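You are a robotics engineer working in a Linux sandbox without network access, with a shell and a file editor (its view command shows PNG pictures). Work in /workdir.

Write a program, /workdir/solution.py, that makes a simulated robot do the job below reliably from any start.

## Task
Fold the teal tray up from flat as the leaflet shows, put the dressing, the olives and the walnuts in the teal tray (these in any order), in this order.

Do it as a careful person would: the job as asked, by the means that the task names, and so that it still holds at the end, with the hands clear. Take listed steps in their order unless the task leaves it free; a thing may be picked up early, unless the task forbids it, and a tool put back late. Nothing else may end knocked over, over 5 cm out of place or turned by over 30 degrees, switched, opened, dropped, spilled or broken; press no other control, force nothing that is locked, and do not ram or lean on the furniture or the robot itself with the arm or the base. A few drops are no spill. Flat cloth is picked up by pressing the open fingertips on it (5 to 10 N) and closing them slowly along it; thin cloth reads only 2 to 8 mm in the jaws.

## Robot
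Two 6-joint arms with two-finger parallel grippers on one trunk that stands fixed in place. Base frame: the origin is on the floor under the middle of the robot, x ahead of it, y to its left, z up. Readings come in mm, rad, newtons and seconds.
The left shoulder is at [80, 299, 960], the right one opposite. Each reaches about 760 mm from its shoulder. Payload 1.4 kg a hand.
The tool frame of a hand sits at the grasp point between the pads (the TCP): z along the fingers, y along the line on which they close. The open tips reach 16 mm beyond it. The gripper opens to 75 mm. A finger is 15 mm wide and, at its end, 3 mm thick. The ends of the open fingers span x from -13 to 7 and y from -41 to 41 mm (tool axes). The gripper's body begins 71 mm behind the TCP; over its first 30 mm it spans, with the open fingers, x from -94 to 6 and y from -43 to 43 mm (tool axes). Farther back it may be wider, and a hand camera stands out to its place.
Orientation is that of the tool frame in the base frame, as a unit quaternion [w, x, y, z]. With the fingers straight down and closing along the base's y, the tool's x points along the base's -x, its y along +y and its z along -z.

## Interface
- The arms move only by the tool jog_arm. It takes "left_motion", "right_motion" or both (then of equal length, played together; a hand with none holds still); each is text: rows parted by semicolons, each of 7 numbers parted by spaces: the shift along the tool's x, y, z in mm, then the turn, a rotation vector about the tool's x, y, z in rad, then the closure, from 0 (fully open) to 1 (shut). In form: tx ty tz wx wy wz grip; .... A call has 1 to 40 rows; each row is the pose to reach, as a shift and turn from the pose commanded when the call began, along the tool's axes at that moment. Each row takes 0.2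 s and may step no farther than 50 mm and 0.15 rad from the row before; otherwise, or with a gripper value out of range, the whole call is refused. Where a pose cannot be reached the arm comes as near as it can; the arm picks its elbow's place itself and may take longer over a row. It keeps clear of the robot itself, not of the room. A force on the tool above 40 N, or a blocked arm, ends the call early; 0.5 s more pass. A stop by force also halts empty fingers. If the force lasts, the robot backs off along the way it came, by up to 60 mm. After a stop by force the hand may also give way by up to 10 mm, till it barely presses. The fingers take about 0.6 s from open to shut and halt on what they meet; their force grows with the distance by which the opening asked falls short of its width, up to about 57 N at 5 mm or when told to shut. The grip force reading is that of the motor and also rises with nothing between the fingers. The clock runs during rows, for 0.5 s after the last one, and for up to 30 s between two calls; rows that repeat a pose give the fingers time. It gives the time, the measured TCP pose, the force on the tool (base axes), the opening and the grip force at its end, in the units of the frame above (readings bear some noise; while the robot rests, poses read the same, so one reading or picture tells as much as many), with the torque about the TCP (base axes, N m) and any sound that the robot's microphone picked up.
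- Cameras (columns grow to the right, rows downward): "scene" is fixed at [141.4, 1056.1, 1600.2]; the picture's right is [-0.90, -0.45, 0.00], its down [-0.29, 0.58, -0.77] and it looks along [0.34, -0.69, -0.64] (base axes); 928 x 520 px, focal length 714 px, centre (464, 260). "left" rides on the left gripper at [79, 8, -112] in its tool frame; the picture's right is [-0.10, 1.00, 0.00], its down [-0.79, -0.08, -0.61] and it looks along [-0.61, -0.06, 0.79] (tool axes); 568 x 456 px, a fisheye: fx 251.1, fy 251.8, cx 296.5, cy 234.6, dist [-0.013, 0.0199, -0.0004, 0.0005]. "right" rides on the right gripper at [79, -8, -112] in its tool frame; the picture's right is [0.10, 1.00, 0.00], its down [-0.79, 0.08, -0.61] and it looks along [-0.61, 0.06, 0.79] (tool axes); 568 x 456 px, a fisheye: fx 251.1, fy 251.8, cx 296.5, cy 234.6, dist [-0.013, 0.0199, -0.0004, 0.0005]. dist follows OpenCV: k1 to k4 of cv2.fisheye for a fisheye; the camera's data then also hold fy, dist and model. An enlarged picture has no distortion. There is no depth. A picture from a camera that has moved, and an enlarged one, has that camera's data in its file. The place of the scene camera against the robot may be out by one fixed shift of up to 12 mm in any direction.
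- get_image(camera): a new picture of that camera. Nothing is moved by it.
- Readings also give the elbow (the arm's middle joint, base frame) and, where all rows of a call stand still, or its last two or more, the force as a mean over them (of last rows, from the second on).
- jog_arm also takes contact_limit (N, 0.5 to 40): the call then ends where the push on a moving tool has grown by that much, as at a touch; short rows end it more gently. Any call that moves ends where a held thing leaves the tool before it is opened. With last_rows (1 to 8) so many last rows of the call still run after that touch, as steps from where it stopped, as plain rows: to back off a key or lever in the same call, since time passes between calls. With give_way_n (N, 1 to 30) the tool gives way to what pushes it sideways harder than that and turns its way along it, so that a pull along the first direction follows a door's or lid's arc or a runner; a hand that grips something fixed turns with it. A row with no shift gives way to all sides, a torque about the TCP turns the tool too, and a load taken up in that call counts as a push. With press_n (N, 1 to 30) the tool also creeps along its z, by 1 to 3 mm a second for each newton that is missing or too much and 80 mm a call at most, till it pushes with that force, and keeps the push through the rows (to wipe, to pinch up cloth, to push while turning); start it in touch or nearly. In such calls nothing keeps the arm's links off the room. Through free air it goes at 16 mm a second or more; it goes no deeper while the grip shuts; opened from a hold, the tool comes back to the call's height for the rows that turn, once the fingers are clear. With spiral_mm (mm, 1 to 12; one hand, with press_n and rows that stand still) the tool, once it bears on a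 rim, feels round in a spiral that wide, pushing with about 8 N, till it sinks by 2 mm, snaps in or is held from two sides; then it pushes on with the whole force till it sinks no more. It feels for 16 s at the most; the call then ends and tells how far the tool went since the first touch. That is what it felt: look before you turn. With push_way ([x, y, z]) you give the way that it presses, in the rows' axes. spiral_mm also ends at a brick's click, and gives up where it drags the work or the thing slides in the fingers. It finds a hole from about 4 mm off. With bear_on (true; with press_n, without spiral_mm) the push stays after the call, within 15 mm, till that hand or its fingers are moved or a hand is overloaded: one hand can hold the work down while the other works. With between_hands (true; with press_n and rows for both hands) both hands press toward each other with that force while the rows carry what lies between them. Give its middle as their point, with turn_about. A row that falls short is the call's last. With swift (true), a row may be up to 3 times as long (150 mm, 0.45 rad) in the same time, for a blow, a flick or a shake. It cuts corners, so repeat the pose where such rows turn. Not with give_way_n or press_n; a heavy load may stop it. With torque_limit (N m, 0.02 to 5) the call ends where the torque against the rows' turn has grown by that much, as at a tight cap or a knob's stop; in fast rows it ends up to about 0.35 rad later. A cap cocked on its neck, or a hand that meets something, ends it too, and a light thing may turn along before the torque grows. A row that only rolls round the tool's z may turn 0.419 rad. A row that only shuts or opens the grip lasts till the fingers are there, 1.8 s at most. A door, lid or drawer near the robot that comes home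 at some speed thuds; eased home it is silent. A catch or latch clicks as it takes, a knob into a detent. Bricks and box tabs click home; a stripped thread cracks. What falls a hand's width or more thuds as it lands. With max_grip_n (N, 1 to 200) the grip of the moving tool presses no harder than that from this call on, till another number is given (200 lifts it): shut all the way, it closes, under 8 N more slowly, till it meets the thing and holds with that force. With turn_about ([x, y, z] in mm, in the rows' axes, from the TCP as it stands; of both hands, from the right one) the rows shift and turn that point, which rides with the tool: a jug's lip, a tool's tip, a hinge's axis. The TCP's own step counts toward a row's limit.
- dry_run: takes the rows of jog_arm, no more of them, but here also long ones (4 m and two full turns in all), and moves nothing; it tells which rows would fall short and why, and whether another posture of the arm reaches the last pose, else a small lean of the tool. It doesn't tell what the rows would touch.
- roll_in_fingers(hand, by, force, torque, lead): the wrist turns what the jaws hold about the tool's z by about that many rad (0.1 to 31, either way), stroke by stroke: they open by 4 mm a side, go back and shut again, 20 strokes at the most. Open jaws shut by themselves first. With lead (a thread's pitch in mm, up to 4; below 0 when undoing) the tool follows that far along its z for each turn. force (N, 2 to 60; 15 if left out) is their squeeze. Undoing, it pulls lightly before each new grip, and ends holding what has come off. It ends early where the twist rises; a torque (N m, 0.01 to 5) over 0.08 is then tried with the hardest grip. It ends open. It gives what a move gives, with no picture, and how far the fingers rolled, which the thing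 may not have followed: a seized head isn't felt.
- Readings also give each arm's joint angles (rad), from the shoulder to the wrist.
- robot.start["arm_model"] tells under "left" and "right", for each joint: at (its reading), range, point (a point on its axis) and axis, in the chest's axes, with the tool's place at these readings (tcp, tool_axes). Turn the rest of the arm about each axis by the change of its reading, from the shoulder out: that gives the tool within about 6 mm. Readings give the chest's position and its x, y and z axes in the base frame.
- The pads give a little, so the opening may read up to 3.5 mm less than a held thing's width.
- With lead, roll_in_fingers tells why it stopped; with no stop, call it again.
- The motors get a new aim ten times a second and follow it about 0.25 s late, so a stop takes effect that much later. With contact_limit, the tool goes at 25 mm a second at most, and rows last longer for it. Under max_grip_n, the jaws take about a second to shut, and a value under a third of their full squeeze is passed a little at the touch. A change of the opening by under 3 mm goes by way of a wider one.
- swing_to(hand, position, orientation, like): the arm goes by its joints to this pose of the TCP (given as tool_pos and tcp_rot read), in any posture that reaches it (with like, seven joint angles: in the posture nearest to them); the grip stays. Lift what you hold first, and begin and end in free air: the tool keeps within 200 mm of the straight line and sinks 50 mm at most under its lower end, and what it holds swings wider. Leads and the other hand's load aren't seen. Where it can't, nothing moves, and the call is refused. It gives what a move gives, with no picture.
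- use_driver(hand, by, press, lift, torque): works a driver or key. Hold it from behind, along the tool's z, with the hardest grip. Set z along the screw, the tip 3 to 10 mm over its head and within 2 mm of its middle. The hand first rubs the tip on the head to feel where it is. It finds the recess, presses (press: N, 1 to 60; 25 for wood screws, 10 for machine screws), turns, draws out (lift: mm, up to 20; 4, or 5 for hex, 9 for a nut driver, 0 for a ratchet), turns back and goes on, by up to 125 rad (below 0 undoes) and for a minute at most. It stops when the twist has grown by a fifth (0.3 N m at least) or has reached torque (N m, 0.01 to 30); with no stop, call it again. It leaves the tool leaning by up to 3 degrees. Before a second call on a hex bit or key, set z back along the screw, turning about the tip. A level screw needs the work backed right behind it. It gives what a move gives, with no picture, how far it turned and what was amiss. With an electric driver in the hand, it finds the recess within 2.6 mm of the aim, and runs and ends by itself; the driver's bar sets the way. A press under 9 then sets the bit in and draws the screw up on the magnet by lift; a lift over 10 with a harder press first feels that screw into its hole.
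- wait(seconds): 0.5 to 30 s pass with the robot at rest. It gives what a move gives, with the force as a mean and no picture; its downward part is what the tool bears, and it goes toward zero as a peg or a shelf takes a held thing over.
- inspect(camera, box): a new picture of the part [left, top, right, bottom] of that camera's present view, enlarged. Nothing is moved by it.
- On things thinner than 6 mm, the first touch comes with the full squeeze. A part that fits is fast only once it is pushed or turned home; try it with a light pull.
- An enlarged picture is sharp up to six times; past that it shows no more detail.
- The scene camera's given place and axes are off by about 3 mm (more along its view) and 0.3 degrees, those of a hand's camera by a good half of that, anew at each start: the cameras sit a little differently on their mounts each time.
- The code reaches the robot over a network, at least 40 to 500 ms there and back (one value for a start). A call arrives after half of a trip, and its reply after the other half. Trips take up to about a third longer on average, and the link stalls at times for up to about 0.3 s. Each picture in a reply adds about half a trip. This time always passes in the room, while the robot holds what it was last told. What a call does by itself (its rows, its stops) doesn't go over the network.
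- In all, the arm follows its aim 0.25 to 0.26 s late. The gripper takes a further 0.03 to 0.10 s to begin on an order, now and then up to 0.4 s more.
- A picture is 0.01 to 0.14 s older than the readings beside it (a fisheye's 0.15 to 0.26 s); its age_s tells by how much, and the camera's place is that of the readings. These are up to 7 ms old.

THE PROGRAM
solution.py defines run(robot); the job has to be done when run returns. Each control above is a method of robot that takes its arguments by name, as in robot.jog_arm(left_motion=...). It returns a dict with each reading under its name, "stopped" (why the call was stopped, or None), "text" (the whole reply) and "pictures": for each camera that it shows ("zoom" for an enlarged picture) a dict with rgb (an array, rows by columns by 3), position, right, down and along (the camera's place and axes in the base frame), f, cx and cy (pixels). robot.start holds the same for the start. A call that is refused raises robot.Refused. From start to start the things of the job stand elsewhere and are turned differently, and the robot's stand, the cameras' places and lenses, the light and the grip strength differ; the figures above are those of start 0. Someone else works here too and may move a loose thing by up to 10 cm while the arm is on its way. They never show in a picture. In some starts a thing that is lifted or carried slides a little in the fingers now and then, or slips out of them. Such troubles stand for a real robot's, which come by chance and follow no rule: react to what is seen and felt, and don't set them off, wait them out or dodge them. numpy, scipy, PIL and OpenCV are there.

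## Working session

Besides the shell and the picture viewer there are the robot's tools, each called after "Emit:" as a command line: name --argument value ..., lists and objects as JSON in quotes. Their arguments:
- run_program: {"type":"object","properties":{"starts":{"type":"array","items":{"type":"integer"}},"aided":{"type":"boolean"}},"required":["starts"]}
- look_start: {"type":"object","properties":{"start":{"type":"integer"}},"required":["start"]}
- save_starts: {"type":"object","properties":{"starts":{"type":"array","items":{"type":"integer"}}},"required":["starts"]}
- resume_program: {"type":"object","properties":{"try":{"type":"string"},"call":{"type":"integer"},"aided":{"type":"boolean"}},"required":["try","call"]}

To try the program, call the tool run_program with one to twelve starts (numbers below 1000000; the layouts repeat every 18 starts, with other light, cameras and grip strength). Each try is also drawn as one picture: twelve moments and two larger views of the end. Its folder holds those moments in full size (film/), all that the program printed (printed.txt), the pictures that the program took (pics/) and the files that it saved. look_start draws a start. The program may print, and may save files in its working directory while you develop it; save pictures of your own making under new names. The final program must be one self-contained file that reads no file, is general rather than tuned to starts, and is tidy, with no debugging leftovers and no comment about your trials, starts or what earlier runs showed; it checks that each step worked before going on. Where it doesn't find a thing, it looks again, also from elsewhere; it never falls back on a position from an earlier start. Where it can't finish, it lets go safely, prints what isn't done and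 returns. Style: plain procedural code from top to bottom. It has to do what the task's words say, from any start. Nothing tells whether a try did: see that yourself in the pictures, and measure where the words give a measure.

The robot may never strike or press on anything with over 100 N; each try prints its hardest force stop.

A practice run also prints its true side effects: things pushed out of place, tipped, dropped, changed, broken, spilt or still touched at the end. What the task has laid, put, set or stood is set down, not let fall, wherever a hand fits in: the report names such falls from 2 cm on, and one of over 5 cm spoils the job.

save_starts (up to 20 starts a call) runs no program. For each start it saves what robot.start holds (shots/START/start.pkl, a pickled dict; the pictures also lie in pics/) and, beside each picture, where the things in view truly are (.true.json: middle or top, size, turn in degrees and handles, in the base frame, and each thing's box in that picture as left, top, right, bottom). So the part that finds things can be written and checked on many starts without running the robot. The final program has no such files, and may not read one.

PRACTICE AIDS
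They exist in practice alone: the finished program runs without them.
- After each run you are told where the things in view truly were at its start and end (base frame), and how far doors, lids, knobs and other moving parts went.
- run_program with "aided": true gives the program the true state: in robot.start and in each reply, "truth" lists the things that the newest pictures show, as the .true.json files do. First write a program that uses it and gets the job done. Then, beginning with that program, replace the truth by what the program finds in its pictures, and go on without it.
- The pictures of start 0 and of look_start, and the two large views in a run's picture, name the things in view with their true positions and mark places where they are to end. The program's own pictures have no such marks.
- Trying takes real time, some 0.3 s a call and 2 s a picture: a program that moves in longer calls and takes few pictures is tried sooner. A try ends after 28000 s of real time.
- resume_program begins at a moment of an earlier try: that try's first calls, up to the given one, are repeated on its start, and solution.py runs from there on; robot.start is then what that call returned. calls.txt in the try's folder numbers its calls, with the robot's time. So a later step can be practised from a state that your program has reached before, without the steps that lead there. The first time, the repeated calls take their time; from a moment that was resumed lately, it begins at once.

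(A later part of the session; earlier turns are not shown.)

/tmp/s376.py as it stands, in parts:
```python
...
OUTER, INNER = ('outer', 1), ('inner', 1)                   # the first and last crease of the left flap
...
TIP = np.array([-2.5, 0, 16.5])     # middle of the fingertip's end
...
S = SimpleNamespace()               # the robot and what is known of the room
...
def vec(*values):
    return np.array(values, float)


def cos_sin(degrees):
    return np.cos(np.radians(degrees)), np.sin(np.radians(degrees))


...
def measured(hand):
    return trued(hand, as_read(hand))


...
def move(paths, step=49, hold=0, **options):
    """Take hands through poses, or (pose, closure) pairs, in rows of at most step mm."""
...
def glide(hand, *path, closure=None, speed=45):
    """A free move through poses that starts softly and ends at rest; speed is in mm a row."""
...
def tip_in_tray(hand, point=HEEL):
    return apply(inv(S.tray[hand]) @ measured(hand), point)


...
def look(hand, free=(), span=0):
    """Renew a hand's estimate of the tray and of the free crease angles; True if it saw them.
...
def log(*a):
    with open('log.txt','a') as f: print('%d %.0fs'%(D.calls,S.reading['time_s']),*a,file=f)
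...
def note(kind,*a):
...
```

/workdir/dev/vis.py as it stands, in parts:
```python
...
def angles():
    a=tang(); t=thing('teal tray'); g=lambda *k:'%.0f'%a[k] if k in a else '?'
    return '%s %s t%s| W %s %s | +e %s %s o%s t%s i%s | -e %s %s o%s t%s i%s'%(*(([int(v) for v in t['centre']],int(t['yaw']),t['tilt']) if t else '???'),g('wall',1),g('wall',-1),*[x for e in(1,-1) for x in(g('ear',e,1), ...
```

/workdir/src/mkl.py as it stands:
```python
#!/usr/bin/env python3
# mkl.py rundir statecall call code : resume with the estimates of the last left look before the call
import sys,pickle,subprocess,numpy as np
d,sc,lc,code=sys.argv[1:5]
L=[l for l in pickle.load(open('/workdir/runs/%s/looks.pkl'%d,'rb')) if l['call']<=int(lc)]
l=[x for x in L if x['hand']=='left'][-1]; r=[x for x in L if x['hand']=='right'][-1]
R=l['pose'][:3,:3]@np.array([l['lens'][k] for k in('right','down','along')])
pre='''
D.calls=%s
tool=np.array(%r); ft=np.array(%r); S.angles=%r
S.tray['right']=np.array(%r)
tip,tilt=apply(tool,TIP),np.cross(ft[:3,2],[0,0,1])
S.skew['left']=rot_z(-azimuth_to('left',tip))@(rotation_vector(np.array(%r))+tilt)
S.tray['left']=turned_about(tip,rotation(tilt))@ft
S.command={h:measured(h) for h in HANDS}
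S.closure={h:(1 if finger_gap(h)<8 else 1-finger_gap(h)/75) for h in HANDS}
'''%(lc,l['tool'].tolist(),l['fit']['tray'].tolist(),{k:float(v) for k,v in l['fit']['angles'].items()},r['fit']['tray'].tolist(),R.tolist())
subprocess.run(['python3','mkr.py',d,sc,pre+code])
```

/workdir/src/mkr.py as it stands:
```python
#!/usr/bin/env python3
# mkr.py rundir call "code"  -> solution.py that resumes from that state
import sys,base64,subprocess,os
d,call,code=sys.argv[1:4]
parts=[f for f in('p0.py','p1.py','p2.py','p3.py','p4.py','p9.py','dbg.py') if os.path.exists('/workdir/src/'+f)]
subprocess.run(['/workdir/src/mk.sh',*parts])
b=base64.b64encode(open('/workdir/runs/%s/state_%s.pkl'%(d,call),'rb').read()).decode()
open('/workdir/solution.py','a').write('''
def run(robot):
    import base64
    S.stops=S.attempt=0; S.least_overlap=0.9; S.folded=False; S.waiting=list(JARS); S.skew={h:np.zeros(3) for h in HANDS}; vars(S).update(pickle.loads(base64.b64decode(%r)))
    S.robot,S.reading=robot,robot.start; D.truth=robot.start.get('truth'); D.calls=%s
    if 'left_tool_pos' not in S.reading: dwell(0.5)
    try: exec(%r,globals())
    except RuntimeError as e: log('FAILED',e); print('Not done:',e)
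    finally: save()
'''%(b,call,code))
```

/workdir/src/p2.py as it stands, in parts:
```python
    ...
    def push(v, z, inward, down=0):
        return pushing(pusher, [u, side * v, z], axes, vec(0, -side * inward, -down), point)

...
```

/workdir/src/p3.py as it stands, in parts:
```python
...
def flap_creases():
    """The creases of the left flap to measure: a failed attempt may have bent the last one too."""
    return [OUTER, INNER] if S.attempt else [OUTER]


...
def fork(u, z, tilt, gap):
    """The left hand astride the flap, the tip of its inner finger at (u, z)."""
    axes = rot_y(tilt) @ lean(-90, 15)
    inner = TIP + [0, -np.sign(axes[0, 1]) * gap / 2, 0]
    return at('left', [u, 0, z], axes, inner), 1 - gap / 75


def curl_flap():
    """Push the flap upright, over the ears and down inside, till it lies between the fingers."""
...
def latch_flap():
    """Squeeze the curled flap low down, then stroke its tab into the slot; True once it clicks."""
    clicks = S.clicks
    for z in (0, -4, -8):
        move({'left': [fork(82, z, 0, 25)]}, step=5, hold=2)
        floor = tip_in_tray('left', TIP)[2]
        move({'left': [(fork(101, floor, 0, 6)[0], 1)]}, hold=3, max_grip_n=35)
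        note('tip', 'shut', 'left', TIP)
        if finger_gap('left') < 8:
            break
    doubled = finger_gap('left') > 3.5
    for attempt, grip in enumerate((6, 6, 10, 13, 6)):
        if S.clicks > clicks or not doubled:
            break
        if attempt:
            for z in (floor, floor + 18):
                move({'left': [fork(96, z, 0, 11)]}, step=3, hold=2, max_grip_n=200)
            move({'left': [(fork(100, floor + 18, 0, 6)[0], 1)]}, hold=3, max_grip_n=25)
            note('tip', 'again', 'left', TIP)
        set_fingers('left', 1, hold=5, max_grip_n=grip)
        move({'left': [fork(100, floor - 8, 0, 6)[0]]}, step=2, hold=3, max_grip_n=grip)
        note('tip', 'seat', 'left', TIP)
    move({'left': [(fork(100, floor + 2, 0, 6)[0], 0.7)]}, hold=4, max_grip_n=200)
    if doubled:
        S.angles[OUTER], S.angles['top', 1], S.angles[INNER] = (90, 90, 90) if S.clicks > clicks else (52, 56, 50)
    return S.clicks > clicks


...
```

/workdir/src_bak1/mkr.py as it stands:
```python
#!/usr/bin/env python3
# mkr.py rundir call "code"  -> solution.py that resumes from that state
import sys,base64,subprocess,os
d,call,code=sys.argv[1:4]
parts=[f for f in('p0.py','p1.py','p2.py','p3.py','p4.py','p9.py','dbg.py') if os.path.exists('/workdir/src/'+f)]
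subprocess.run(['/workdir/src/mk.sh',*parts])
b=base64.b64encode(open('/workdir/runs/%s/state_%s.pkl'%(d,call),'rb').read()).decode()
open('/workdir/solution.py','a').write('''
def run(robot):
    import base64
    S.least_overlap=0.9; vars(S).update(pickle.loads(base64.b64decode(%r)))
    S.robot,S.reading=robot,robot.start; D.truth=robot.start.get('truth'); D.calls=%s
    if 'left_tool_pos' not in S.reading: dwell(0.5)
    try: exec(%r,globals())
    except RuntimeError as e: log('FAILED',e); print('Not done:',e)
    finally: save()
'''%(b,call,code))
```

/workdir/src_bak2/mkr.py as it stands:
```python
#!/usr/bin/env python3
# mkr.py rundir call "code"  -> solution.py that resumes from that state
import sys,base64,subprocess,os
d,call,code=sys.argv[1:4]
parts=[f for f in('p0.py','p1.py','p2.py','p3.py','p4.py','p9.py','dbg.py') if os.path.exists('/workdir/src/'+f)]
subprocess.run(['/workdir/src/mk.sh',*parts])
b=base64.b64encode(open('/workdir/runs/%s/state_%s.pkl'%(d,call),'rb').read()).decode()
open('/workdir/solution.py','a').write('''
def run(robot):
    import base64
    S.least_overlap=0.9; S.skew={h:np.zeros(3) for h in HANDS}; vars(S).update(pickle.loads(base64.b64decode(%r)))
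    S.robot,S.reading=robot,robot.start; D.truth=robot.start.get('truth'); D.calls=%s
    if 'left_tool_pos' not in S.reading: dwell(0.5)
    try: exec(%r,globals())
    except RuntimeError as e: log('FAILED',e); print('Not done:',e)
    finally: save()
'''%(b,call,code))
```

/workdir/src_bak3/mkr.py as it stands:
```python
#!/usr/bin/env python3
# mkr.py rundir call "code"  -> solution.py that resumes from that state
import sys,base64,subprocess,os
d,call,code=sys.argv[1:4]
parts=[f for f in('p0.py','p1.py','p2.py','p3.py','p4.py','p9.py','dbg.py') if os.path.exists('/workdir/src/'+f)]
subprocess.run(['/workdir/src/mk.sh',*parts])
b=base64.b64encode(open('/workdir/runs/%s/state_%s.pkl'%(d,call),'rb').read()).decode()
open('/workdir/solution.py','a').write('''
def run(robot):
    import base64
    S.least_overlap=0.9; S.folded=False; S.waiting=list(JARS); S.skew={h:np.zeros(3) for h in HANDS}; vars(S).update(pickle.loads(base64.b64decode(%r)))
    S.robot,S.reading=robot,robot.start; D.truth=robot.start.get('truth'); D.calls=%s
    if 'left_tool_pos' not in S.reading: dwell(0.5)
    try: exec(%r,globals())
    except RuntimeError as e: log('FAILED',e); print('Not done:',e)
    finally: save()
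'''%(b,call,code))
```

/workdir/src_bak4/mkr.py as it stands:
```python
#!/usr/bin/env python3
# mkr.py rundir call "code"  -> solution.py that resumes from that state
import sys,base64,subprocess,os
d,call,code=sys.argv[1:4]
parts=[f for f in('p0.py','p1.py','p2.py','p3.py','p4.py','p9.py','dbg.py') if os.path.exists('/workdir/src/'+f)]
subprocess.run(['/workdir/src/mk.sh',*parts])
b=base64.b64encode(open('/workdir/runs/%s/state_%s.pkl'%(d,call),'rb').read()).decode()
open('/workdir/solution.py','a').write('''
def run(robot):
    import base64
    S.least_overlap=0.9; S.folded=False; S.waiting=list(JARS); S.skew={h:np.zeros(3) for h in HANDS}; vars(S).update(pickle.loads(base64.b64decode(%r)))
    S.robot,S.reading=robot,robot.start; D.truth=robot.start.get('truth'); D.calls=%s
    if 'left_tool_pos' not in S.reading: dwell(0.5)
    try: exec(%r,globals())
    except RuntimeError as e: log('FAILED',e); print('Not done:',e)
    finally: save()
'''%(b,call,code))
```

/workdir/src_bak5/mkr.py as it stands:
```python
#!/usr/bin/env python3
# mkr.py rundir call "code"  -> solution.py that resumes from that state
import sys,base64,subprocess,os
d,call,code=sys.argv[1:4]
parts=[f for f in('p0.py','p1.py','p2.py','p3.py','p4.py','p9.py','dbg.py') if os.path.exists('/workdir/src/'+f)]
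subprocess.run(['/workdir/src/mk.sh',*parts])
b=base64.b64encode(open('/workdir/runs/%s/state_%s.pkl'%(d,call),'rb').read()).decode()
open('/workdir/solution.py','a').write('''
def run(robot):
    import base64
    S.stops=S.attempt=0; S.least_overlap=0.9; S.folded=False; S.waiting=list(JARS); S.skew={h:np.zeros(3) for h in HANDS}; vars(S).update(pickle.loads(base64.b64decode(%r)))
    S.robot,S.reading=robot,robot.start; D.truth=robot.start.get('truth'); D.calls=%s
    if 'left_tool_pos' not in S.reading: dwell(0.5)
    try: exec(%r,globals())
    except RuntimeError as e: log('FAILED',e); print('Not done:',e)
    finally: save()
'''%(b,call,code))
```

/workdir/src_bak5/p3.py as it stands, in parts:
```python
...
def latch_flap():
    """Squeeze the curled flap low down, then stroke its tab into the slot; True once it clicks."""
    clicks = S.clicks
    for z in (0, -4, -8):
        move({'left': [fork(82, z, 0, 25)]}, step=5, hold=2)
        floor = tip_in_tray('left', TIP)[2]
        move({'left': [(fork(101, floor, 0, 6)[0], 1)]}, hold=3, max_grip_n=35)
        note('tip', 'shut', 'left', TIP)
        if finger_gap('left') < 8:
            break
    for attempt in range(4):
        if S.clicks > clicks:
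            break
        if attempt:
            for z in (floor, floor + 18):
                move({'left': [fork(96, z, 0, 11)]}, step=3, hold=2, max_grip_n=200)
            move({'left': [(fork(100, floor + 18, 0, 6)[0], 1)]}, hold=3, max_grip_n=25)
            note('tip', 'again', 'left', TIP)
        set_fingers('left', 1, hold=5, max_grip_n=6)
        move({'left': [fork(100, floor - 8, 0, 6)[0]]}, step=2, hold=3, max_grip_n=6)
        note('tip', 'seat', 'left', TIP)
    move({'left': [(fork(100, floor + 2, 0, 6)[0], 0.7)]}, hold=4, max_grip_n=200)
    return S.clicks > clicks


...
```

```bash
cd /workdir/src; python3 mkr.py 096_start323 398 "VERBOSE=True; S.attempt=1; close_end(); note('step','close_end',OUTER)"
```

```text
(no output)
```

Emit:
resume_program --try "096_start323" --call 398 --aided true

```text
start 323: the program ran to its end; ended at 968 s after 61 calls; force stops 0; side effects: none; picture: runs/100_start323/film.png
truly, at the start (base frame, mm): teal tray middle [442.0, 24.0, 741.0], turned -36.0 degrees; dressing middle [527.0, -262.0, 796.0], turned 8.0 degrees; teal tray inside top [444.0, 27.0, 742.0], turned -36.0 degrees; olives middle [597.0, -301.0, 790.0], turned 16.0 degrees; walnuts middle [666.0, -341.0, 783.0], turned 24.0 degrees; teal tray left front ear middle [304.0, 42.0, 741.0], turned to 0.0 degrees (shut 90.0, open 0.0); teal tray left wall top middle [320.0, 112.0, 741.0], turned to -0.0 degrees (shut 90.0, open 0.0); teal tray left outer wall middle [339.0, 98.0, 741.0], turned to 0.0 degrees (shut 90.0, open 0.0); teal tray left inner wall middle [302.0, 125.0, 741.0], turned to -0.0 degrees (shut 90.0, open 0.0); teal tray front wall middle [403.0, -31.0, 741.0], turned to -0.0 degrees (shut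 90.0, open 0.0); teal tray left back ear middle [381.0, 148.0, 741.0], turned to 0.0 degrees (shut 90.0, open 0.0); teal tray back wall middle [481.0, 78.0, 741.0], turned to -0.0 degrees (shut 90.0, open 0.0); prep board middle [597.0, -301.0, 746.0], turned 60.0 degrees; teal tray right front ear middle [503.0, -101.0, 741.0], turned to 0.0 degrees (shut 90.0, open 0.0); teal tray right outer wall middle [545.0, -50.0, 741.0], turned to 0.0 degrees (shut 90.0, open 0.0); teal tray right wall top middle [564.0, -64.0, 741.0], turned to -0.0 degrees (shut 90.0, open 0.0)
truly, at the end (base frame, mm): teal tray middle [380.0, 141.0, 741.0], turned -105.0 degrees; dressing middle [527.0, -262.0, 796.0], turned 8.0 degrees; teal tray inside top [384.0, 140.0, 742.0], turned -105.0 degrees; olives middle [597.0, -301.0, 790.0], turned 16.0 degrees; walnuts middle [666.0, -341.0, 783.0], turned 24.0 degrees; teal tray left inner wall middle [409.0, 250.0, 785.0], turned to 74.6 degrees (shut 90.0, open 0.0); teal tray right wall top middle [354.0, 40.0, 783.0], turned to 89.1 degrees (shut 90.0, open 0.0); teal tray left wall top middle [414.0, 268.0, 777.0], turned to 34.6 degrees (shut 90.0, open 0.0); teal tray left front ear middle [380.0, 248.0, 760.0], turned to 89.3 degrees (shut 90.0, open 0.0); teal tray right inner wall middle [354.0, 43.0, 763.0], turned to 89.9 degrees (shut 90.0, open 0.0); teal tray left back ear middle [432.0, 234.0, 760.0], turned to 89.2 degrees (shut 90.0, open 0.0); teal tray right outer wall middle [353.0, 38.0, 762.0], turned to 89.3 degrees (shut 90.0, open 0.0); teal tray left outer wall middle [410.0, 256.0, 758.0], turned to 52.2 degrees (shut 90.0, open 0.0); teal tray right front ear middle [328.0, 47.0, 760.0], turned to 89.3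 degrees (shut 90.0, open 0.0); teal tray front wall middle [336.0, 153.0, 762.0], turned to 89.9 degrees (shut 90.0, open 0.0); teal tray back wall middle [424.0, 129.0, 762.0], turned to 90.9 degrees (shut 90.0, open 0.0)
truly, parts that move: teal tray left front ear turns from 90 (shut) to 0 (open) degrees: 0 at the start, 0 to 90.3 on the way, 89.3 at the end; teal tray left wall top turns from 90 (shut) to 0 (open) degrees: -0 at the start, -0 to 63.4 on the way, 34.6 at the end; teal tray left outer wall turns from 90 (shut) to 0 (open) degrees: 0 at the start, 0 to 90.7 on the way, 52.2 at the end; teal tray left inner wall turns from 90 (shut) to 0 (open) degrees: -0 at the start, -0 to 127.2 on the way, 74.6 at the end; teal tray front wall turns from 90 (shut) to 0 (open) degrees: -0 at the start, -0 to 91.8 on the way, 89.9 at the end; teal tray left back ear turns from 90 (shut) to 0 (open) degrees: 0 at the start, 0 to 90.2 on the way, 89.2 at the end; teal tray back wall turns from 90 (shut) to 0 (open) degrees: -0 at the start, -0 to 90.9 on the way, 90.9 at the end; teal tray right front ear turns from 90 (shut) to 0 (open) degrees: 0 at the start, 0 to 89.4 on the way, 89.3 at the end
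```

```bash
cd /workdir; cut -c1-200 runs/100_start323/log.txt; ls runs/100_start323/pics
```

```text
402 864s    look r 167 0.97  d10 [-70.   8.  87.] [-2.  5.] 
404 866s    look r 156 0.97  d3 [-34.  45.  61.] [-2.  5.] 
407 871s    pinch r [-32.  45.  14.] c [-30.  46.  13.] F [-1.  0.  0.] g 1.0 (379 140 y76 t1) W 91 90 |89 89 o52 t32 i74 |? 89 o89 t89 i90
408 871s    look l 104 0.95  d10 [145.  16. 106.] [-1. -2.] o+=56/52 i+=50/74
410 875s    look l 149 0.95  d7 [133.   6.  94.] [-2. -3.] o+=52/52 i+=50/74
417 888s    roll l [96. -0. 13.] c [93. -0. 13.] F [2. 0. 1.] g 23.1 (379 140 y76 t0) W 91 89 |90 90 o90 t43 i108 |? 89 o89 t89 i90
420 892s    shut l [105.  -1.   1.] c [104.  -0.   1.] F [0. 5. 3.] g 5.5 (379 140 y75 t0) W 91 89 |90 90 o91 t53 i127 |89 89 o89 t89 i90
423 897s    seat l [105.  -1.  -1.] c [103.  -0.  -7.] F [ 1.  2. 23.] g 6.0 (379 140 y75 t0) W 91 89 |90 90 o91 t56 i124 |89 89 o89 t89 i90
427 904s    again l [105.   0.  18.] c [103.  -0.  19.] F [ 0. -2. -2.] g 5.5 (379 140 y75 t3) W 91 92 |90 90 o91 t52 i127 |89 89 o89 t89 i90
430 911s    seat l [104.  -2.  -1.] c [103.  -0.  -7.] F [ 2.  2. 21.] g 6.2 (379 140 y75 t0) W 91 90 |90 90 o91 t56 i123 |89 89 o89 t89 i90
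434 918s    again l [106.   1.  18.] c [103.  -0.  19.] F [0. 1. 0.] g 5.5 (380 141 y75 t2) W 91 92 |90 90 o91 t52 i127 |89 89 o89 t89 i90
437 925s    seat l [104.  -1.  -0.] c [103.  -0.  -7.] F [ 2.  2. 22.] g 6.0 (379 139 y75 t0) W 91 90 |90 90 o91 t58 i121 |89 89 o89 t89 i90
441 931s    again l [106.   1.  18.] c [103.  -0.  19.] F [ 1. -2. -2.] g 5.5 (380 141 y75 t3) W 91 92 |90 90 o91 t52 i127 |89 89 o89 t89 i90
444 938s    seat l [105.  -1.  -1.] c [103.  -0.  -7.] F [ 1.  2. 25.] g 6.0 (379 139 y75 t0) W 91 90 |90 90 o90 t59 i120 |89 89 o89 t89 i90
448 945s    again l [107.  -0.  18.] c [103.  -0.  19.] F [1. 1. 0.] g 5.5 (381 141 y75 t3) W 91 92 |90 90 o91 t52 i127 |89 89 o89 t89 i90
451 952s    seat l [104.  -1.  -1.] c [103.  -0.  -7.] F [ 1.  3. 22.] g 6.0 (380 139 y75 t0) W 91 90 |90 90 o91 t63 i117 |89 89 o89 t89 i90
459 968s    look l 162 0.96  d2 [69.  0. 86.] [-1. -2.] w-=92/91 w+=90/90 o+=52/52 i+=48/75
459 968s STEP ('outer', 1) est W 92 90 |95 95 o52 t56 i48 |95 90 o89 t90 i90 TRUE (380 141 y75 t0) W 91 90 |89 90 o52 t35 i75 |89 89 o89 t89 i90
456_left.json
456_left.png
460_right.json
460_right.png
462_right.json
462_right.png
465_right.json
465_right.png
466_left.json
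466_left.png
468_left.json
468_left.png
475_left.json
475_left.png
478_left.json
478_left.png
481_left.json
481_left.png
486_left.json
486_left.png
489_left.json
489_left.png
493_left.json
493_left.png
496_left.json
496_left.png
500_left.json
500_left.png
503_left.json
503_left.png
507_left.json
507_left.png
511_left.json
511_left.png
519_left.json
519_left.png
```

```bash
cd /workdir; ls -d runs/09[7-9]*; for d in runs/09[7-9]*; do echo $d; cut -c1-200 $d/log.txt | head -30; tail -5 $d/solution.py | cut -c1-1500 | grep exec | cut -c1-100 ; done; cat start0/pics/000_scene.true.json 2>/dev/null | head -5
```

```text
runs/097_start323
runs/098_start323
runs/099_start323
runs/097_start323
369 787s    roll l [90.  0. 30.] c [90. -0. 28.] F [ 1. -1.  1.] g 36.4 (371 142 y77 t0) W ? 90 |93 96 o91 t65 i42 |89 89 o89 t89 i90
371 790s    roll l [93.  0. 24.] c [92. -0. 23.] F [ 0.  0. -0.] g 31.2 (371 142 y77 t0) W ? 90 |93 96 o90 t80 i41 |89 89 o89 t89 i90
373 791s    roll l [94.  0. 20.] c [93.  0. 18.] F [ 0. -1.  2.] g 28.3 (371 142 y77 t0) W ? 90 |93 96 o91 t91 i41 |89 89 o89 t89 i90
375 794s    roll l [96.  0. 16.] c [93. -0. 13.] F [ 1. -1.  1.] g 25.0 (371 142 y77 t0) W ? 90 |91 91 o89 t99 i44 |89 89 o89 t89 i90
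378 798s    shut l [105.   0.   5.] c [104.  -0.   3.] F [ 0. -0. -1.] g 5.7 (372 142 y77 t1) W ? 91 |90 90 o90 t71 i109 |89 89 o89 t89 i90
380 803s   ! ['heard: click']
381 803s    seat l [105.   1.  -1.] c [103.   0.  -5.] F [ 1.  2. 10.] g 6.5 (372 142 y77 t0) W ? 90 |90 90 o90 t89 i92 |89 89 o89 t89 i90
    try: exec("\nD.calls=364\ntool=np.array([[-0.9625052351952721, 0.20437539012564981, 0.1783658379
runs/098_start323
381 815s    now l [105.  -3.  -0.] c [103.   0.  -5.] F [0. 1. 7.] g 6.2 (372 141 y77 t0) W 91 90 |90 90 o91 t55 i124 |? ? o89 t89 i90
384 820s    up l [104.   2.  21.] c [102.   0.  21.] F [ 0. -0. -2.] g 11.2 (373 143 y77 t2) W 91 92 |90 90 o91 t42 i125 |? ? o89 t89 i90
386 822s    again l [107.   2.  22.] c [103.   0.  21.] F [ 3. -1.  0.] g 5.5 (373 143 y77 t2) W 91 92 |90 90 o91 t52 i127 |? ? o89 t89 i90
389 829s    seat l [105.  -1.   0.] c [103.   0.  -5.] F [ 1.  2. 14.] g 6.0 (372 141 y76 t0) W 91 90 |90 90 o91 t57 i123 |? ? o89 t89 i90
392 833s    up l [104.   2.  21.] c [102.   0.  21.] F [ 0.  0. -3.] g 10.9 (373 142 y77 t2) W 91 92 |90 90 o91 t43 i124 |? ? o89 t89 i90
394 836s    again l [106.   3.  21.] c [103.   0.  21.] F [ 1. -1.  0.] g 5.5 (373 142 y77 t2) W 91 92 |90 90 o91 t52 i127 |? ? o89 t89 i90
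397 842s    seat l [105.  -0.   2.] c [103.   0.  -5.] F [ 0.  2. 19.] g 6.2 (372 141 y77 t0) W 91 90 |90 90 o90 t58 i122 |? ? o89 t89 i90
400 847s    up l [105.   2.  21.] c [102.   0.  21.] F [ 0.  0. -3.] g 11.4 (374 143 y77 t2) W 91 92 |90 90 o90 t44 i123 |? ? o89 t89 i90
402 850s    again l [107.   2.  23.] c [103.   0.  21.] F [ 2.  1. -2.] g 5.5 (375 144 y77 t2) W 91 92 |90 90 o91 t52 i127 |? ? o89 t89 i90
405 856s    seat l [104.  -0.   3.] c [103.   0.  -5.] F [ 1.  2. 20.] g 6.0 (373 141 y76 t0) W 91 90 |90 90 o90 t59 i121 |? ? o89 t89 i90
408 861s    up l [103.   2.  21.] c [102.   0.  21.] F [ 1. -0. -2.] g 10.9 (374 142 y77 t2) W 91 91 |90 90 o91 t44 i123 |? ? o89 t89 i90
410 864s    again l [106.   2.  22.] c [103.   0.  21.] F [ 2. -0.  1.] g 5.5 (374 142 y77 t2) W 91 92 |90 90 o91 t52 i127 |? ? o89 t89 i90
413 870s    seat l [106.  -0.   0.] c [103.   0.  -5.] F [-0.  2.  8.] g 6.2 (374 141 y77 t0) W 91 90 |90 90 o91 t57 i122 |? ? o89 t89 i90
    try: exec("\nD.calls=380\ntool=np.array([[-0.9625052351952721, 0.20437539012564981, 0.1783658379
runs/099_start323
368 786s    now l [90.  1. 34.] c [90.  0. 31.] F [-0.  0.  2.] g 42.4 (371 142 y77 t0) W 91 90 |92 96 o91 t34 i60 |? ? o89 t89 i90
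370 788s    roll l [91.  0. 30.] c [90.  0. 28.] F [1. 1. 0.] g 36.4 (371 142 y77 t0) W 91 90 |92 96 o91 t38 i71 |? ? o89 t89 i90
372 790s    roll l [93.  0. 24.] c [92.  0. 23.] F [ 1. -2.  0.] g 31.5 (371 142 y77 t0) W 91 90 |93 96 o90 t37 i87 |? ? o89 t89 i90
374 792s    roll l [95.  0. 20.] c [93.  0. 18.] F [-0.  2. -0.] g 25.7 (371 142 y77 t0) W 91 90 |93 96 o90 t35 i103 |? ? o89 t89 i90
376 795s    roll l [96.  0. 16.] c [93.  0. 13.] F [1. 0. 1.] g 25.2 (371 142 y77 t0) W 91 90 |93 94 o88 t33 i112 |? ? o89 t89 i90
    try: exec("\nD.calls=367\ntool=np.array([[-0.9625052351952721, 0.20437539012564981, 0.1783658379
```

```bash
cd /workdir; ls runs/096_start323 | head -20; sed -n '364,369p' runs/096_start323/calls.txt | cut -c1-400; grep -n "def curl_flap" -A22 runs/096_start323/solution.py
```

```text
calls.txt
film
film.png
log.txt
looks.pkl
pics
printed.txt
solution.py
state_114.pkl
state_132.pkl
state_133.pkl
state_143.pkl
state_169.pkl
state_17.pkl
state_193.pkl
state_194.pkl
state_208.pkl
state_237.pkl
state_261.pkl
state_262.pkl
364 772.5 s get_image
365 774.6 s jog_arm
366 783.5 s jog_arm
367 786.1 s jog_arm
368 787.3 s jog_arm
369 789.2 s jog_arm
1119:def curl_flap():
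1120-    """Push the flap upright, over the ears and down inside, till it lies between the fingers."""
1121-    bend = S.angles['top', 1] + S.angles[INNER]
1122-    knee = vec(105, 0) + 44 * vec(*cos_sin(S.angles[OUTER]))
1123-    if bend > 60:
1124-        gap, (u, z), way = 34, knee + (20, -10), ((111, 28), (109, 48), (80, 46))
1125-    else:
1126-        gap, (u, z) = 42, knee + 44 * vec(*cos_sin(S.angles[OUTER] + bend)) + (16, -22)
1127-        way = (150, max(z + 14, 22)), (125, 70), (104, 75), (90, 73), (78, 65), (71, 54), (69, 43), (71, 39)
1128-    z = max(z, 5)
1129-    narrowed = min(gap, 2.7 * (z - 2))          # keeps the outer finger off the table
1130-    above, closure = fork(u, z + 58, 22, narrowed)
1131-    glide('left', above, closure=closure)
1132-    look('left', flap_creases())
1133-    glide('left', fork(u, z, 22, narrowed)[0])
1134-    move({'left': [fork(*spot, 22, gap) for spot in way]}, step=4, hold=1)
1135-    for spot in (73, 33, 16, 36), (77, 26, 12, 31.5), (79, 20, 8, 28), (81, 14, 4, 25):
1136-        move({'left': [fork(*spot)]}, step=4, hold=1)
1137-    note('tip', 'roll', 'left', TIP)
1138-
1139-
1140-def latch_flap():
1141-    """Squeeze the curled flap low down, then stroke its tab into the slot; True once it clicks."""
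```

```bash
cd /workdir/src; cat > /tmp/c1.py <<'E'
VERBOSE=True
knee = vec(105, 0) + 44 * vec(*cos_sin(S.angles[OUTER]))
u,z = knee + 44 * vec(*cos_sin(S.angles[OUTER])) + (16, -22)
z=max(z,5); narrowed=min(42,2.7*(z-2)); log(u,z,narrowed,S.angles[OUTER])
glide('left', fork(u, z, 22, narrowed)[0])
for spot in (180,14),(165,18),(150,22),(142,38),(134,54),(125, 70), (104, 75), (90, 73), (78, 65), (71, 54), (69, 43), (71, 39):
    move({'left':[fork(*spot,22,42)]},step=4); note('tip',str(spot),'left',TIP)
E
python3 mkl.py 096_start323 330 364 "$(cat /tmp/c1.py)"
```

```text
(no output)
```

Emit:
resume_program --try "096_start323" --call 364 --aided true

```text
start 323: the program ran to its end; ended at 801 s after 25 calls; force stops 0; side effects: topping tray front is still touched; topping tray left inner is still touched; picture: runs/101_start323/film.png
truly, at the start (base frame, mm): teal tray middle [442.0, 24.0, 741.0], turned -36.0 degrees; dressing middle [527.0, -262.0, 796.0], turned 8.0 degrees; teal tray inside top [444.0, 27.0, 742.0], turned -36.0 degrees; olives middle [597.0, -301.0, 790.0], turned 16.0 degrees; walnuts middle [666.0, -341.0, 783.0], turned 24.0 degrees; teal tray left front ear middle [304.0, 42.0, 741.0], turned to 0.0 degrees (shut 90.0, open 0.0); teal tray left wall top middle [320.0, 112.0, 741.0], turned to -0.0 degrees (shut 90.0, open 0.0); teal tray left outer wall middle [339.0, 98.0, 741.0], turned to 0.0 degrees (shut 90.0, open 0.0); teal tray left inner wall middle [302.0, 125.0, 741.0], turned to -0.0 degrees (shut 90.0, open 0.0); teal tray front wall middle [403.0, -31.0, 741.0], turned to -0.0 degrees (shut 90.0, open 0.0); teal tray left back ear middle [381.0, 148.0, 741.0], turned to 0.0 degrees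 (shut 90.0, open 0.0); teal tray back wall middle [481.0, 78.0, 741.0], turned to -0.0 degrees (shut 90.0, open 0.0); prep board middle [597.0, -301.0, 746.0], turned 60.0 degrees; teal tray right front ear middle [503.0, -101.0, 741.0], turned to 0.0 degrees (shut 90.0, open 0.0); teal tray right outer wall middle [545.0, -50.0, 741.0], turned to 0.0 degrees (shut 90.0, open 0.0); teal tray right wall top middle [564.0, -64.0, 741.0], turned to -0.0 degrees (shut 90.0, open 0.0)
truly, at the end (base frame, mm): teal tray middle [371.0, 142.0, 741.0], turned -103.0 degrees; dressing middle [527.0, -262.0, 796.0], turned 8.0 degrees; teal tray inside top [374.0, 141.0, 742.0], turned -103.0 degrees; olives middle [597.0, -301.0, 790.0], turned 16.0 degrees; walnuts middle [666.0, -341.0, 783.0], turned 24.0 degrees; teal tray left wall top middle [394.0, 243.0, 785.0], turned to 35.9 degrees (shut 90.0, open 0.0); teal tray left inner wall middle [389.0, 222.0, 784.0], turned to 60.5 degrees (shut 90.0, open 0.0); teal tray left outer wall middle [394.0, 245.0, 762.0], turned to 90.7 degrees (shut 90.0, open 0.0); teal tray left front ear middle [367.0, 247.0, 760.0], turned to 96.1 degrees (shut 90.0, open 0.0); teal tray front wall middle [326.0, 152.0, 762.0], turned to 90.2 degrees (shut 90.0, open 0.0); teal tray left back ear middle [419.0, 236.0, 760.0], turned to 92.1 degrees (shut 90.0, open 0.0); teal tray right inner wall middle [348.0, 44.0, 763.0], turned to 89.7 degrees (shut 90.0, open 0.0); teal tray right wall top middle [347.0, 41.0, 783.0], turned to 89.3 degrees (shut 90.0, open 0.0); teal tray right outer wall middle [347.0, 39.0, 762.0], turned to 89.3 degrees (shut 90.0, open 0.0); teal tray back wall middle [415.0, 132.0, 762.0], turned to 90.8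 degrees (shut 90.0, open 0.0); tray leaflet middle [724.0, 74.0, 873.0], turned -90.0 degrees
truly, parts that move: teal tray left front ear turns from 90 (shut) to 0 (open) degrees: 0 at the start, 0 to 96.1 on the way, 96.1 at the end; teal tray left wall top turns from 90 (shut) to 0 (open) degrees: -0 at the start, -0 to 35.9 on the way, 35.9 at the end; teal tray left outer wall turns from 90 (shut) to 0 (open) degrees: 0 at the start, 0 to 90.7 on the way, 90.7 at the end; teal tray left inner wall turns from 90 (shut) to 0 (open) degrees: -0 at the start, -0 to 60.5 on the way, 60.5 at the end; teal tray front wall turns from 90 (shut) to 0 (open) degrees: -0 at the start, -0 to 91.7 on the way, 90.2 at the end; teal tray left back ear turns from 90 (shut) to 0 (open) degrees: 0 at the start, 0 to 92.2 on the way, 92.1 at the end; teal tray back wall turns from 90 (shut) to 0 (open) degrees: -0 at the start, -0 to 90.9 on the way, 90.8 at the end; teal tray right front ear turns from 90 (shut) to 0 (open) degrees: 0 at the start, 0 to 0 on the way, 0 at the end
```

```bash
cd /workdir; cut -c1-200 runs/101_start323/log.txt; ls runs/101_start323/pics/*.png
```

```text
364 772s 203.27074227948333 9.233395024922206 19.530166567289957 20.78884441034037
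367 776s    (180, 14) l [205.  -0.   7.] c [199.   0.   6.] F [ 5. -1.  2.] g 41.3 (370 142 y77 t0) W 91 90 |92 96 o19 t4 i4 |89 ? o89 t89 i90
369 778s    (165, 18) l [192.  -1.  10.] c [184.   0.  10.] F [ 3. -1.  1.] g 41.6 (370 142 y77 t0) W 91 90 |92 96 o0 t20 i39 |89 ? o89 t89 i90
371 781s    (150, 22) l [173.   2.  14.] c [169.   0.  14.] F [ 2. -2. -1.] g 41.6 (370 142 y77 t0) W 91 90 |92 96 o26 t17 i37 |89 ? o89 t89 i90
373 783s    (142, 38) l [164.   2.  30.] c [161.   0.  30.] F [ 2. -1.  0.] g 41.6 (370 142 y77 t0) W 91 90 |92 96 o40 t13 i28 |89 ? o89 t89 i90
375 785s    (134, 54) l [157.   1.  45.] c [153.   0.  46.] F [ 1. -0. -3.] g 41.6 (370 142 y77 t0) W 91 90 |92 96 o53 t11 i23 |89 ? o89 t89 i90
377 788s    (125, 70) l [147.  -0.  61.] c [144.   0.  62.] F [ 0. -0. -1.] g 41.6 (370 142 y77 t0) W 91 90 |92 96 o62 t11 i24 |89 ? o89 t89 i90
379 790s    (104, 75) l [123.   1.  68.] c [123.   0.  67.] F [ 2. -1. -1.] g 41.6 (370 142 y77 t0) W 91 90 |92 96 o77 t12 i27 |89 ? o89 t89 i90
381 792s    (90, 73) l [109.   1.  66.] c [109.   0.  65.] F [ 0. -2.  0.] g 41.6 (371 142 y77 t0) W 91 90 |92 96 o86 t13 i28 |89 ? o89 t89 i90
383 794s    (78, 65) l [98.  1. 59.] c [97.  0. 57.] F [2. 0. 1.] g 41.6 (371 142 y77 t0) W 91 90 |92 96 o91 t17 i36 |89 ? o89 t89 i90
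385 796s    (71, 54) l [91.  1. 48.] c [90.  0. 46.] F [ 2. -0.  2.] g 41.6 (371 142 y77 t0) W 91 90 |92 96 o91 t26 i46 |89 ? o89 t89 i90
387 798s    (69, 43) l [89.  1. 38.] c [88.  0. 35.] F [1. 0. 2.] g 41.6 (371 142 y77 t0) W 91 90 |92 96 o91 t33 i56 |89 ? o89 t89 i90
389 800s    (71, 39) l [90.  1. 33.] c [90.  0. 31.] F [-0.  0.  2.] g 41.9 (371 142 y77 t0) W 91 90 |92 96 o91 t36 i60 |89 ? o89 t89 i90
runs/101_start323/pics/418_left.png
runs/101_start323/pics/421_left.png
runs/101_start323/pics/423_left.png
runs/101_start323/pics/425_left.png
runs/101_start323/pics/427_left.png
runs/101_start323/pics/429_left.png
runs/101_start323/pics/431_left.png
runs/101_start323/pics/433_left.png
runs/101_start323/pics/435_left.png
runs/101_start323/pics/437_left.png
runs/101_start323/pics/439_left.png
runs/101_start323/pics/441_left.png
runs/101_start323/pics/443_left.png
```

```bash
cd /workdir/src; cat > /tmp/e.py <<'E'
def sub(f,a,b):
    s=open(f).read(); assert s.count(a)==1,(f,a,s.count(a)); open(f,'w').write(s.replace(a,b))
E
cat > /tmp/e1.py <<'E'
exec(open('/tmp/e.py').read())
s=open('p3.py').read()
a=s.index('def curl_flap():'); b=s.index('def latch_flap')
new='''def curl_flap():
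    """Push the flap upright, over the ears and down inside; True if it then lies between the fingers.

    The finger rises with the flap's rim, which would stick on it and buckle under a level push."""
    bend = S.angles['top', 1] + S.angles[INNER]
    knee = vec(105, 0) + 44 * vec(*cos_sin(S.angles[OUTER]))
    if bend > 60:
        gap, (u, z), way = 34, knee + (20, -10), ((111, 28), (109, 48), (80, 46))
    else:
        gap, (u, z) = 42, knee + 44 * vec(*cos_sin(S.angles[OUTER] + bend)) + (16, -22)
        way = (158, max(z + 12, 38)), (125, 70), (104, 75), (90, 73), (78, 65), (71, 54), (69, 43)
    z = max(z, 5)
    narrowed = min(gap, 2.7 * (z - 2))          # keeps the outer finger off the table
    above, closure = fork(u, z + 58, 22, narrowed)
    glide('left', above, closure=closure)
    look('left', flap_creases())
    glide('left', fork(u, z, 22, narrowed)[0])
    move({'left': [fork(u - 18, z, 22, narrowed)] + [fork(*spot, 22, gap) for spot in way]}, step=4, hold=1)
    note('tip', 'way', 'left', TIP)
    if tip_in_tray('left', TIP)[0] > 108:       # caught on a ridge that stands up: press that flat
        move({'left': [S.command['left']]}, hold=15, press_n=30)
        note('tip', 'ridge', 'left', TIP)
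        S.command['left'] = measured('left')
        return False
    spots = (71, 39, 22, gap), (73, 33, 16, 36), (77, 26, 12, 31.5), (79, 20, 8, 28), (81, 14, 4, 25)
    return all(move({'left': [fork(*spot)]}, step=4, hold=1) for spot in spots)


'''
open('p3.py','w').write(s[:a]+new+s[b:])
sub('p3.py','''    curl_flap()
    latched = latch_flap()
''','''    latched = curl_flap() and latch_flap()
''')
sub('p3.py','''    clicks = S.clicks
    for z in (0, -4, -8):''','''    clicks = S.clicks
    note('tip', 'roll', 'left', TIP)
    for z in (0, -4, -8):''')
sub('p3.py','for attempt, grip in enumerate((6, 6, 10, 13, 6)):','for attempt in range(4):')
sub('p3.py',"hold=5, max_grip_n=grip)","hold=5, max_grip_n=6)")
sub('p3.py',"hold=3, max_grip_n=grip)","hold=3, max_grip_n=6)")
E
python3 /tmp/e1.py
cat > /tmp/c1.py <<'E'
VERBOSE=True
knee = vec(105, 0) + 44 * vec(*cos_sin(S.angles[OUTER]))
u,z = knee + 44 * vec(*cos_sin(S.angles[OUTER])) + (16, -22)
z=max(z,5); narrowed=min(42,2.7*(z-2)); log(u,z,narrowed,S.angles[OUTER])
glide('left', fork(u, z, 22, narrowed)[0])
move({'left':[fork(u-18,z,22,narrowed)]},step=4); note('tip','in','left',TIP)
for spot in (176,19),(167,28),(158,38),(142,54),(125, 70), (104, 75), (90, 73), (78, 65), (71, 54), (69, 43), (71, 39):
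    move({'left':[fork(*spot,22,min(42,2.7*(spot[1]-6)))]},step=4); note('tip',str(spot),'left',TIP)
E
python3 mkl.py 096_start323 330 364 "$(cat /tmp/c1.py)"
```

```text
(no output)
```

Emit:
resume_program --try "096_start323" --call 364 --aided true

```text
start 323: the program ran to its end; ended at 801 s after 25 calls; force stops 0; side effects: topping tray front is still touched; topping tray left inner is still touched; picture: runs/102_start323/film.png
truly, at the start (base frame, mm): teal tray middle [442.0, 24.0, 741.0], turned -36.0 degrees; dressing middle [527.0, -262.0, 796.0], turned 8.0 degrees; teal tray inside top [444.0, 27.0, 742.0], turned -36.0 degrees; olives middle [597.0, -301.0, 790.0], turned 16.0 degrees; walnuts middle [666.0, -341.0, 783.0], turned 24.0 degrees; teal tray left front ear middle [304.0, 42.0, 741.0], turned to 0.0 degrees (shut 90.0, open 0.0); teal tray left wall top middle [320.0, 112.0, 741.0], turned to -0.0 degrees (shut 90.0, open 0.0); teal tray left outer wall middle [339.0, 98.0, 741.0], turned to 0.0 degrees (shut 90.0, open 0.0); teal tray left inner wall middle [302.0, 125.0, 741.0], turned to -0.0 degrees (shut 90.0, open 0.0); teal tray front wall middle [403.0, -31.0, 741.0], turned to -0.0 degrees (shut 90.0, open 0.0); teal tray left back ear middle [381.0, 148.0, 741.0], turned to 0.0 degrees (shut 90.0, open 0.0); teal tray back wall middle [481.0, 78.0, 741.0], turned to -0.0 degrees (shut 90.0, open 0.0); prep board middle [597.0, -301.0, 746.0], turned 60.0 degrees; teal tray right front ear middle [503.0, -101.0, 741.0], turned to 0.0 degrees (shut 90.0, open 0.0); teal tray right outer wall middle [545.0, -50.0, 741.0], turned to 0.0 degrees (shut 90.0, open 0.0); teal tray right wall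 top middle [564.0, -64.0, 741.0], turned to -0.0 degrees (shut 90.0, open 0.0)
truly, at the end (base frame, mm): teal tray middle [371.0, 141.0, 741.0], turned -103.0 degrees; dressing middle [527.0, -262.0, 796.0], turned 8.0 degrees; teal tray inside top [375.0, 140.0, 742.0], turned -103.0 degrees; olives middle [597.0, -301.0, 790.0], turned 16.0 degrees; walnuts middle [666.0, -341.0, 783.0], turned 24.0 degrees; teal tray left wall top middle [395.0, 241.0, 783.0], turned to 79.7 degrees (shut 90.0, open 0.0); teal tray left inner wall middle [389.0, 219.0, 783.0], turned to 11.7 degrees (shut 90.0, open 0.0); teal tray left outer wall middle [395.0, 244.0, 762.0], turned to 90.6 degrees (shut 90.0, open 0.0); teal tray left front ear middle [368.0, 246.0, 760.0], turned to 96.1 degrees (shut 90.0, open 0.0); teal tray front wall middle [326.0, 151.0, 762.0], turned to 89.9 degrees (shut 90.0, open 0.0); teal tray left back ear middle [420.0, 235.0, 760.0], turned to 92.1 degrees (shut 90.0, open 0.0); teal tray right inner wall middle [348.0, 43.0, 763.0], turned to 89.7 degrees (shut 90.0, open 0.0); teal tray right wall top middle [347.0, 40.0, 783.0], turned to 89.3 degrees (shut 90.0, open 0.0); teal tray right outer wall middle [347.0, 38.0, 762.0], turned to 89.3 degrees (shut 90.0, open 0.0); teal tray back wall middle [416.0, 130.0, 762.0], turned to 90.8 degrees (shut 90.0, open 0.0); tray leaflet middle [724.0, 74.0, 873.0], turned -90.0 degrees
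truly, parts that move: teal tray left front ear turns from 90 (shut) to 0 (open) degrees: 0 at the start, 0 to 96.1 on the way, 96.1 at the end; teal tray left wall top turns from 90 (shut) to 0 (open) degrees: -0 at the start, -0 to 79.7 on the way, 79.7 at the end; teal tray left outer wall turns from 90 (shut) to 0 (open) degrees: 0 at the start, 0 to 90.7 on the way, 90.6 at the end; teal tray left inner wall turns from 90 (shut) to 0 (open) degrees: -0 at the start, -0 to 12.5 on the way, 11.7 at the end; teal tray front wall turns from 90 (shut) to 0 (open) degrees: -0 at the start, -0 to 91.7 on the way, 89.9 at the end; teal tray left back ear turns from 90 (shut) to 0 (open) degrees: 0 at the start, 0 to 92.2 on the way, 92.1 at the end; teal tray back wall turns from 90 (shut) to 0 (open) degrees: -0 at the start, -0 to 90.9 on the way, 90.8 at the end; teal tray right front ear turns from 90 (shut) to 0 (open) degrees: 0 at the start, 0 to 0 on the way, 0 at the end
```

```bash
cd /workdir; cut -c1-200 runs/102_start323/log.txt; cd src; python3 mkr.py 096_start323 398 "VERBOSE=True
for S.attempt in (1,2,3):
    if S.angles[OUTER]<78: close_end(); note('step','close_end',OUTER)"
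```

```text
364 772s 203.27074227948333 9.233395024922206 19.530166567289957 20.78884441034037
367 777s    in l [196.  -1.   5.] c [194.   0.   6.] F [ 1. -1.  0.] g 19.2 (371 143 y77 t1) W 91 91 |92 96 o20 t1 i1 |89 ? o89 t89 i90
369 779s    (176, 19) l [199.  -2.  11.] c [192.   0.  12.] F [ 2. -1. -0.] g 35.1 (371 142 y77 t0) W 91 90 |92 96 o24 t4 i4 |89 ? o89 t89 i90
371 781s    (167, 28) l [194.  -3.  20.] c [186.   0.  20.] F [ 3. -1.  1.] g 41.6 (371 141 y77 t0) W 91 90 |92 96 o24 t11 i11 |89 ? o89 t89 i90
373 783s    (158, 38) l [182.  -1.  29.] c [177.   0.  30.] F [ 3. -1.  1.] g 41.6 (371 141 y77 t0) W 91 90 |92 96 o38 t9 i8 |89 ? o89 t89 i90
375 786s    (142, 54) l [163.   0.  45.] c [161.   0.  46.] F [ 1. -0. -2.] g 41.6 (371 141 y77 t0) W 91 90 |92 96 o54 t8 i8 |89 ? o89 t89 i90
377 788s    (125, 70) l [145.  -0.  62.] c [144.   0.  62.] F [ 1. -1. -1.] g 41.6 (371 141 y77 t0) W 91 90 |92 96 o72 t5 i5 |89 ? o89 t89 i90
379 791s    (104, 75) l [125.   1.  67.] c [123.   0.  67.] F [ 1. -3. -1.] g 41.6 (371 141 y77 t0) W 91 90 |92 96 o89 t5 i4 |89 ? o89 t89 i90
381 793s    (90, 73) l [112.   0.  65.] c [109.   0.  65.] F [ 2. -3. -0.] g 41.6 (371 141 y77 t0) W 91 90 |92 96 o91 t14 i12 |89 ? o89 t89 i90
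383 795s    (78, 65) l [100.   0.  60.] c [97.  0. 57.] F [ 2. -1.  1.] g 41.6 (371 141 y77 t0) W 91 90 |92 96 o91 t34 i12 |89 ? o89 t89 i90
385 797s    (71, 54) l [92.  0. 48.] c [90.  0. 46.] F [ 2. -2.  1.] g 41.6 (371 141 y77 t0) W 91 90 |92 96 o91 t56 i12 |89 ? o89 t89 i90
387 799s    (69, 43) l [89.  0. 37.] c [88.  0. 35.] F [-0.  0.  1.] g 41.6 (371 141 y77 t0) W 91 90 |92 96 o91 t73 i12 |89 ? o89 t89 i90
389 801s    (71, 39) l [89.  0. 33.] c [90.  0. 31.] F [-0.  2.  3.] g 41.6 (371 141 y77 t0) W 91 90 |92 96 o91 t80 i12 |89 ? o89 t89 i90
```

Emit:
resume_program --try "096_start323" --call 398 --aided true

```text
start 323: the program ran to its end; ended at 1055 s after 108 calls; force stops 0; side effects: none; picture: runs/103_start323/film.png
truly, at the start (base frame, mm): teal tray middle [442.0, 24.0, 741.0], turned -36.0 degrees; dressing middle [527.0, -262.0, 796.0], turned 8.0 degrees; teal tray inside top [444.0, 27.0, 742.0], turned -36.0 degrees; olives middle [597.0, -301.0, 790.0], turned 16.0 degrees; walnuts middle [666.0, -341.0, 783.0], turned 24.0 degrees; teal tray left front ear middle [304.0, 42.0, 741.0], turned to 0.0 degrees (shut 90.0, open 0.0); teal tray left wall top middle [320.0, 112.0, 741.0], turned to -0.0 degrees (shut 90.0, open 0.0); teal tray left outer wall middle [339.0, 98.0, 741.0], turned to 0.0 degrees (shut 90.0, open 0.0); teal tray left inner wall middle [302.0, 125.0, 741.0], turned to -0.0 degrees (shut 90.0, open 0.0); teal tray front wall middle [403.0, -31.0, 741.0], turned to -0.0 degrees (shut 90.0, open 0.0); teal tray left back ear middle [381.0, 148.0, 741.0], turned to 0.0 degrees (shut 90.0, open 0.0); teal tray back wall middle [481.0, 78.0, 741.0], turned to -0.0 degrees (shut 90.0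, open 0.0); prep board middle [597.0, -301.0, 746.0], turned 60.0 degrees; teal tray right front ear middle [503.0, -101.0, 741.0], turned to 0.0 degrees (shut 90.0, open 0.0); teal tray right outer wall middle [545.0, -50.0, 741.0], turned to 0.0 degrees (shut 90.0, open 0.0); teal tray right wall top middle [564.0, -64.0, 741.0], turned to -0.0 degrees (shut 90.0, open 0.0)
truly, at the end (base frame, mm): teal tray middle [385.0, 125.0, 741.0], turned -107.0 degrees; dressing middle [527.0, -262.0, 796.0], turned 8.0 degrees; teal tray inside top [389.0, 124.0, 742.0], turned -107.0 degrees; olives middle [597.0, -301.0, 790.0], turned 16.0 degrees; walnuts middle [666.0, -341.0, 783.0], turned 24.0 degrees; teal tray left inner wall middle [419.0, 237.0, 787.0], turned to 74.5 degrees (shut 90.0, open 0.0); teal tray right wall top middle [355.0, 26.0, 783.0], turned to 89.1 degrees (shut 90.0, open 0.0); teal tray left wall top middle [424.0, 254.0, 775.0], turned to 28.6 degrees (shut 90.0, open 0.0); teal tray left front ear middle [389.0, 230.0, 760.0], turned to 96.7 degrees (shut 90.0, open 0.0); teal tray left back ear middle [440.0, 216.0, 760.0], turned to 92.7 degrees (shut 90.0, open 0.0); teal tray left outer wall middle [420.0, 240.0, 757.0], turned to 47.9 degrees (shut 90.0, open 0.0); teal tray right inner wall middle [355.0, 29.0, 763.0], turned to 89.9 degrees (shut 90.0, open 0.0); teal tray right outer wall middle [354.0, 24.0, 762.0], turned to 89.3 degrees (shut 90.0, open 0.0); teal tray front wall middle [342.0, 139.0, 762.0], turned to 91.8 degrees (shut 90.0, open 0.0); teal tray back wall middle [429.0, 112.0, 762.0], turned to 90.5 degrees (shut 90.0, open 0.0); tray leaflet middle [724.0, 74.0, 873.0], turned -90.0 degrees
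truly, parts that move: teal tray left front ear turns from 90 (shut) to 0 (open) degrees: 0 at the start, 0 to 136.9 on the way, 96.7 at the end; teal tray left wall top turns from 90 (shut) to 0 (open) degrees: -0 at the start, -0 to 77.2 on the way, 28.6 at the end; teal tray left outer wall turns from 90 (shut) to 0 (open) degrees: 0 at the start, 0 to 91.5 on the way, 47.9 at the end; teal tray left inner wall turns from 90 (shut) to 0 (open) degrees: -0 at the start, -0 to 119.1 on the way, 74.5 at the end; teal tray front wall turns from 90 (shut) to 0 (open) degrees: -0 at the start, -0 to 91.8 on the way, 91.8 at the end; teal tray left back ear turns from 90 (shut) to 0 (open) degrees: 0 at the start, 0 to 113.1 on the way, 92.7 at the end; teal tray back wall turns from 90 (shut) to 0 (open) degrees: -0 at the start, -0 to 90.9 on the way, 90.5 at the end; teal tray right front ear turns from 90 (shut) to 0 (open) degrees: 0 at the start, 0 to 89.4 on the way, 89.3 at the end
```

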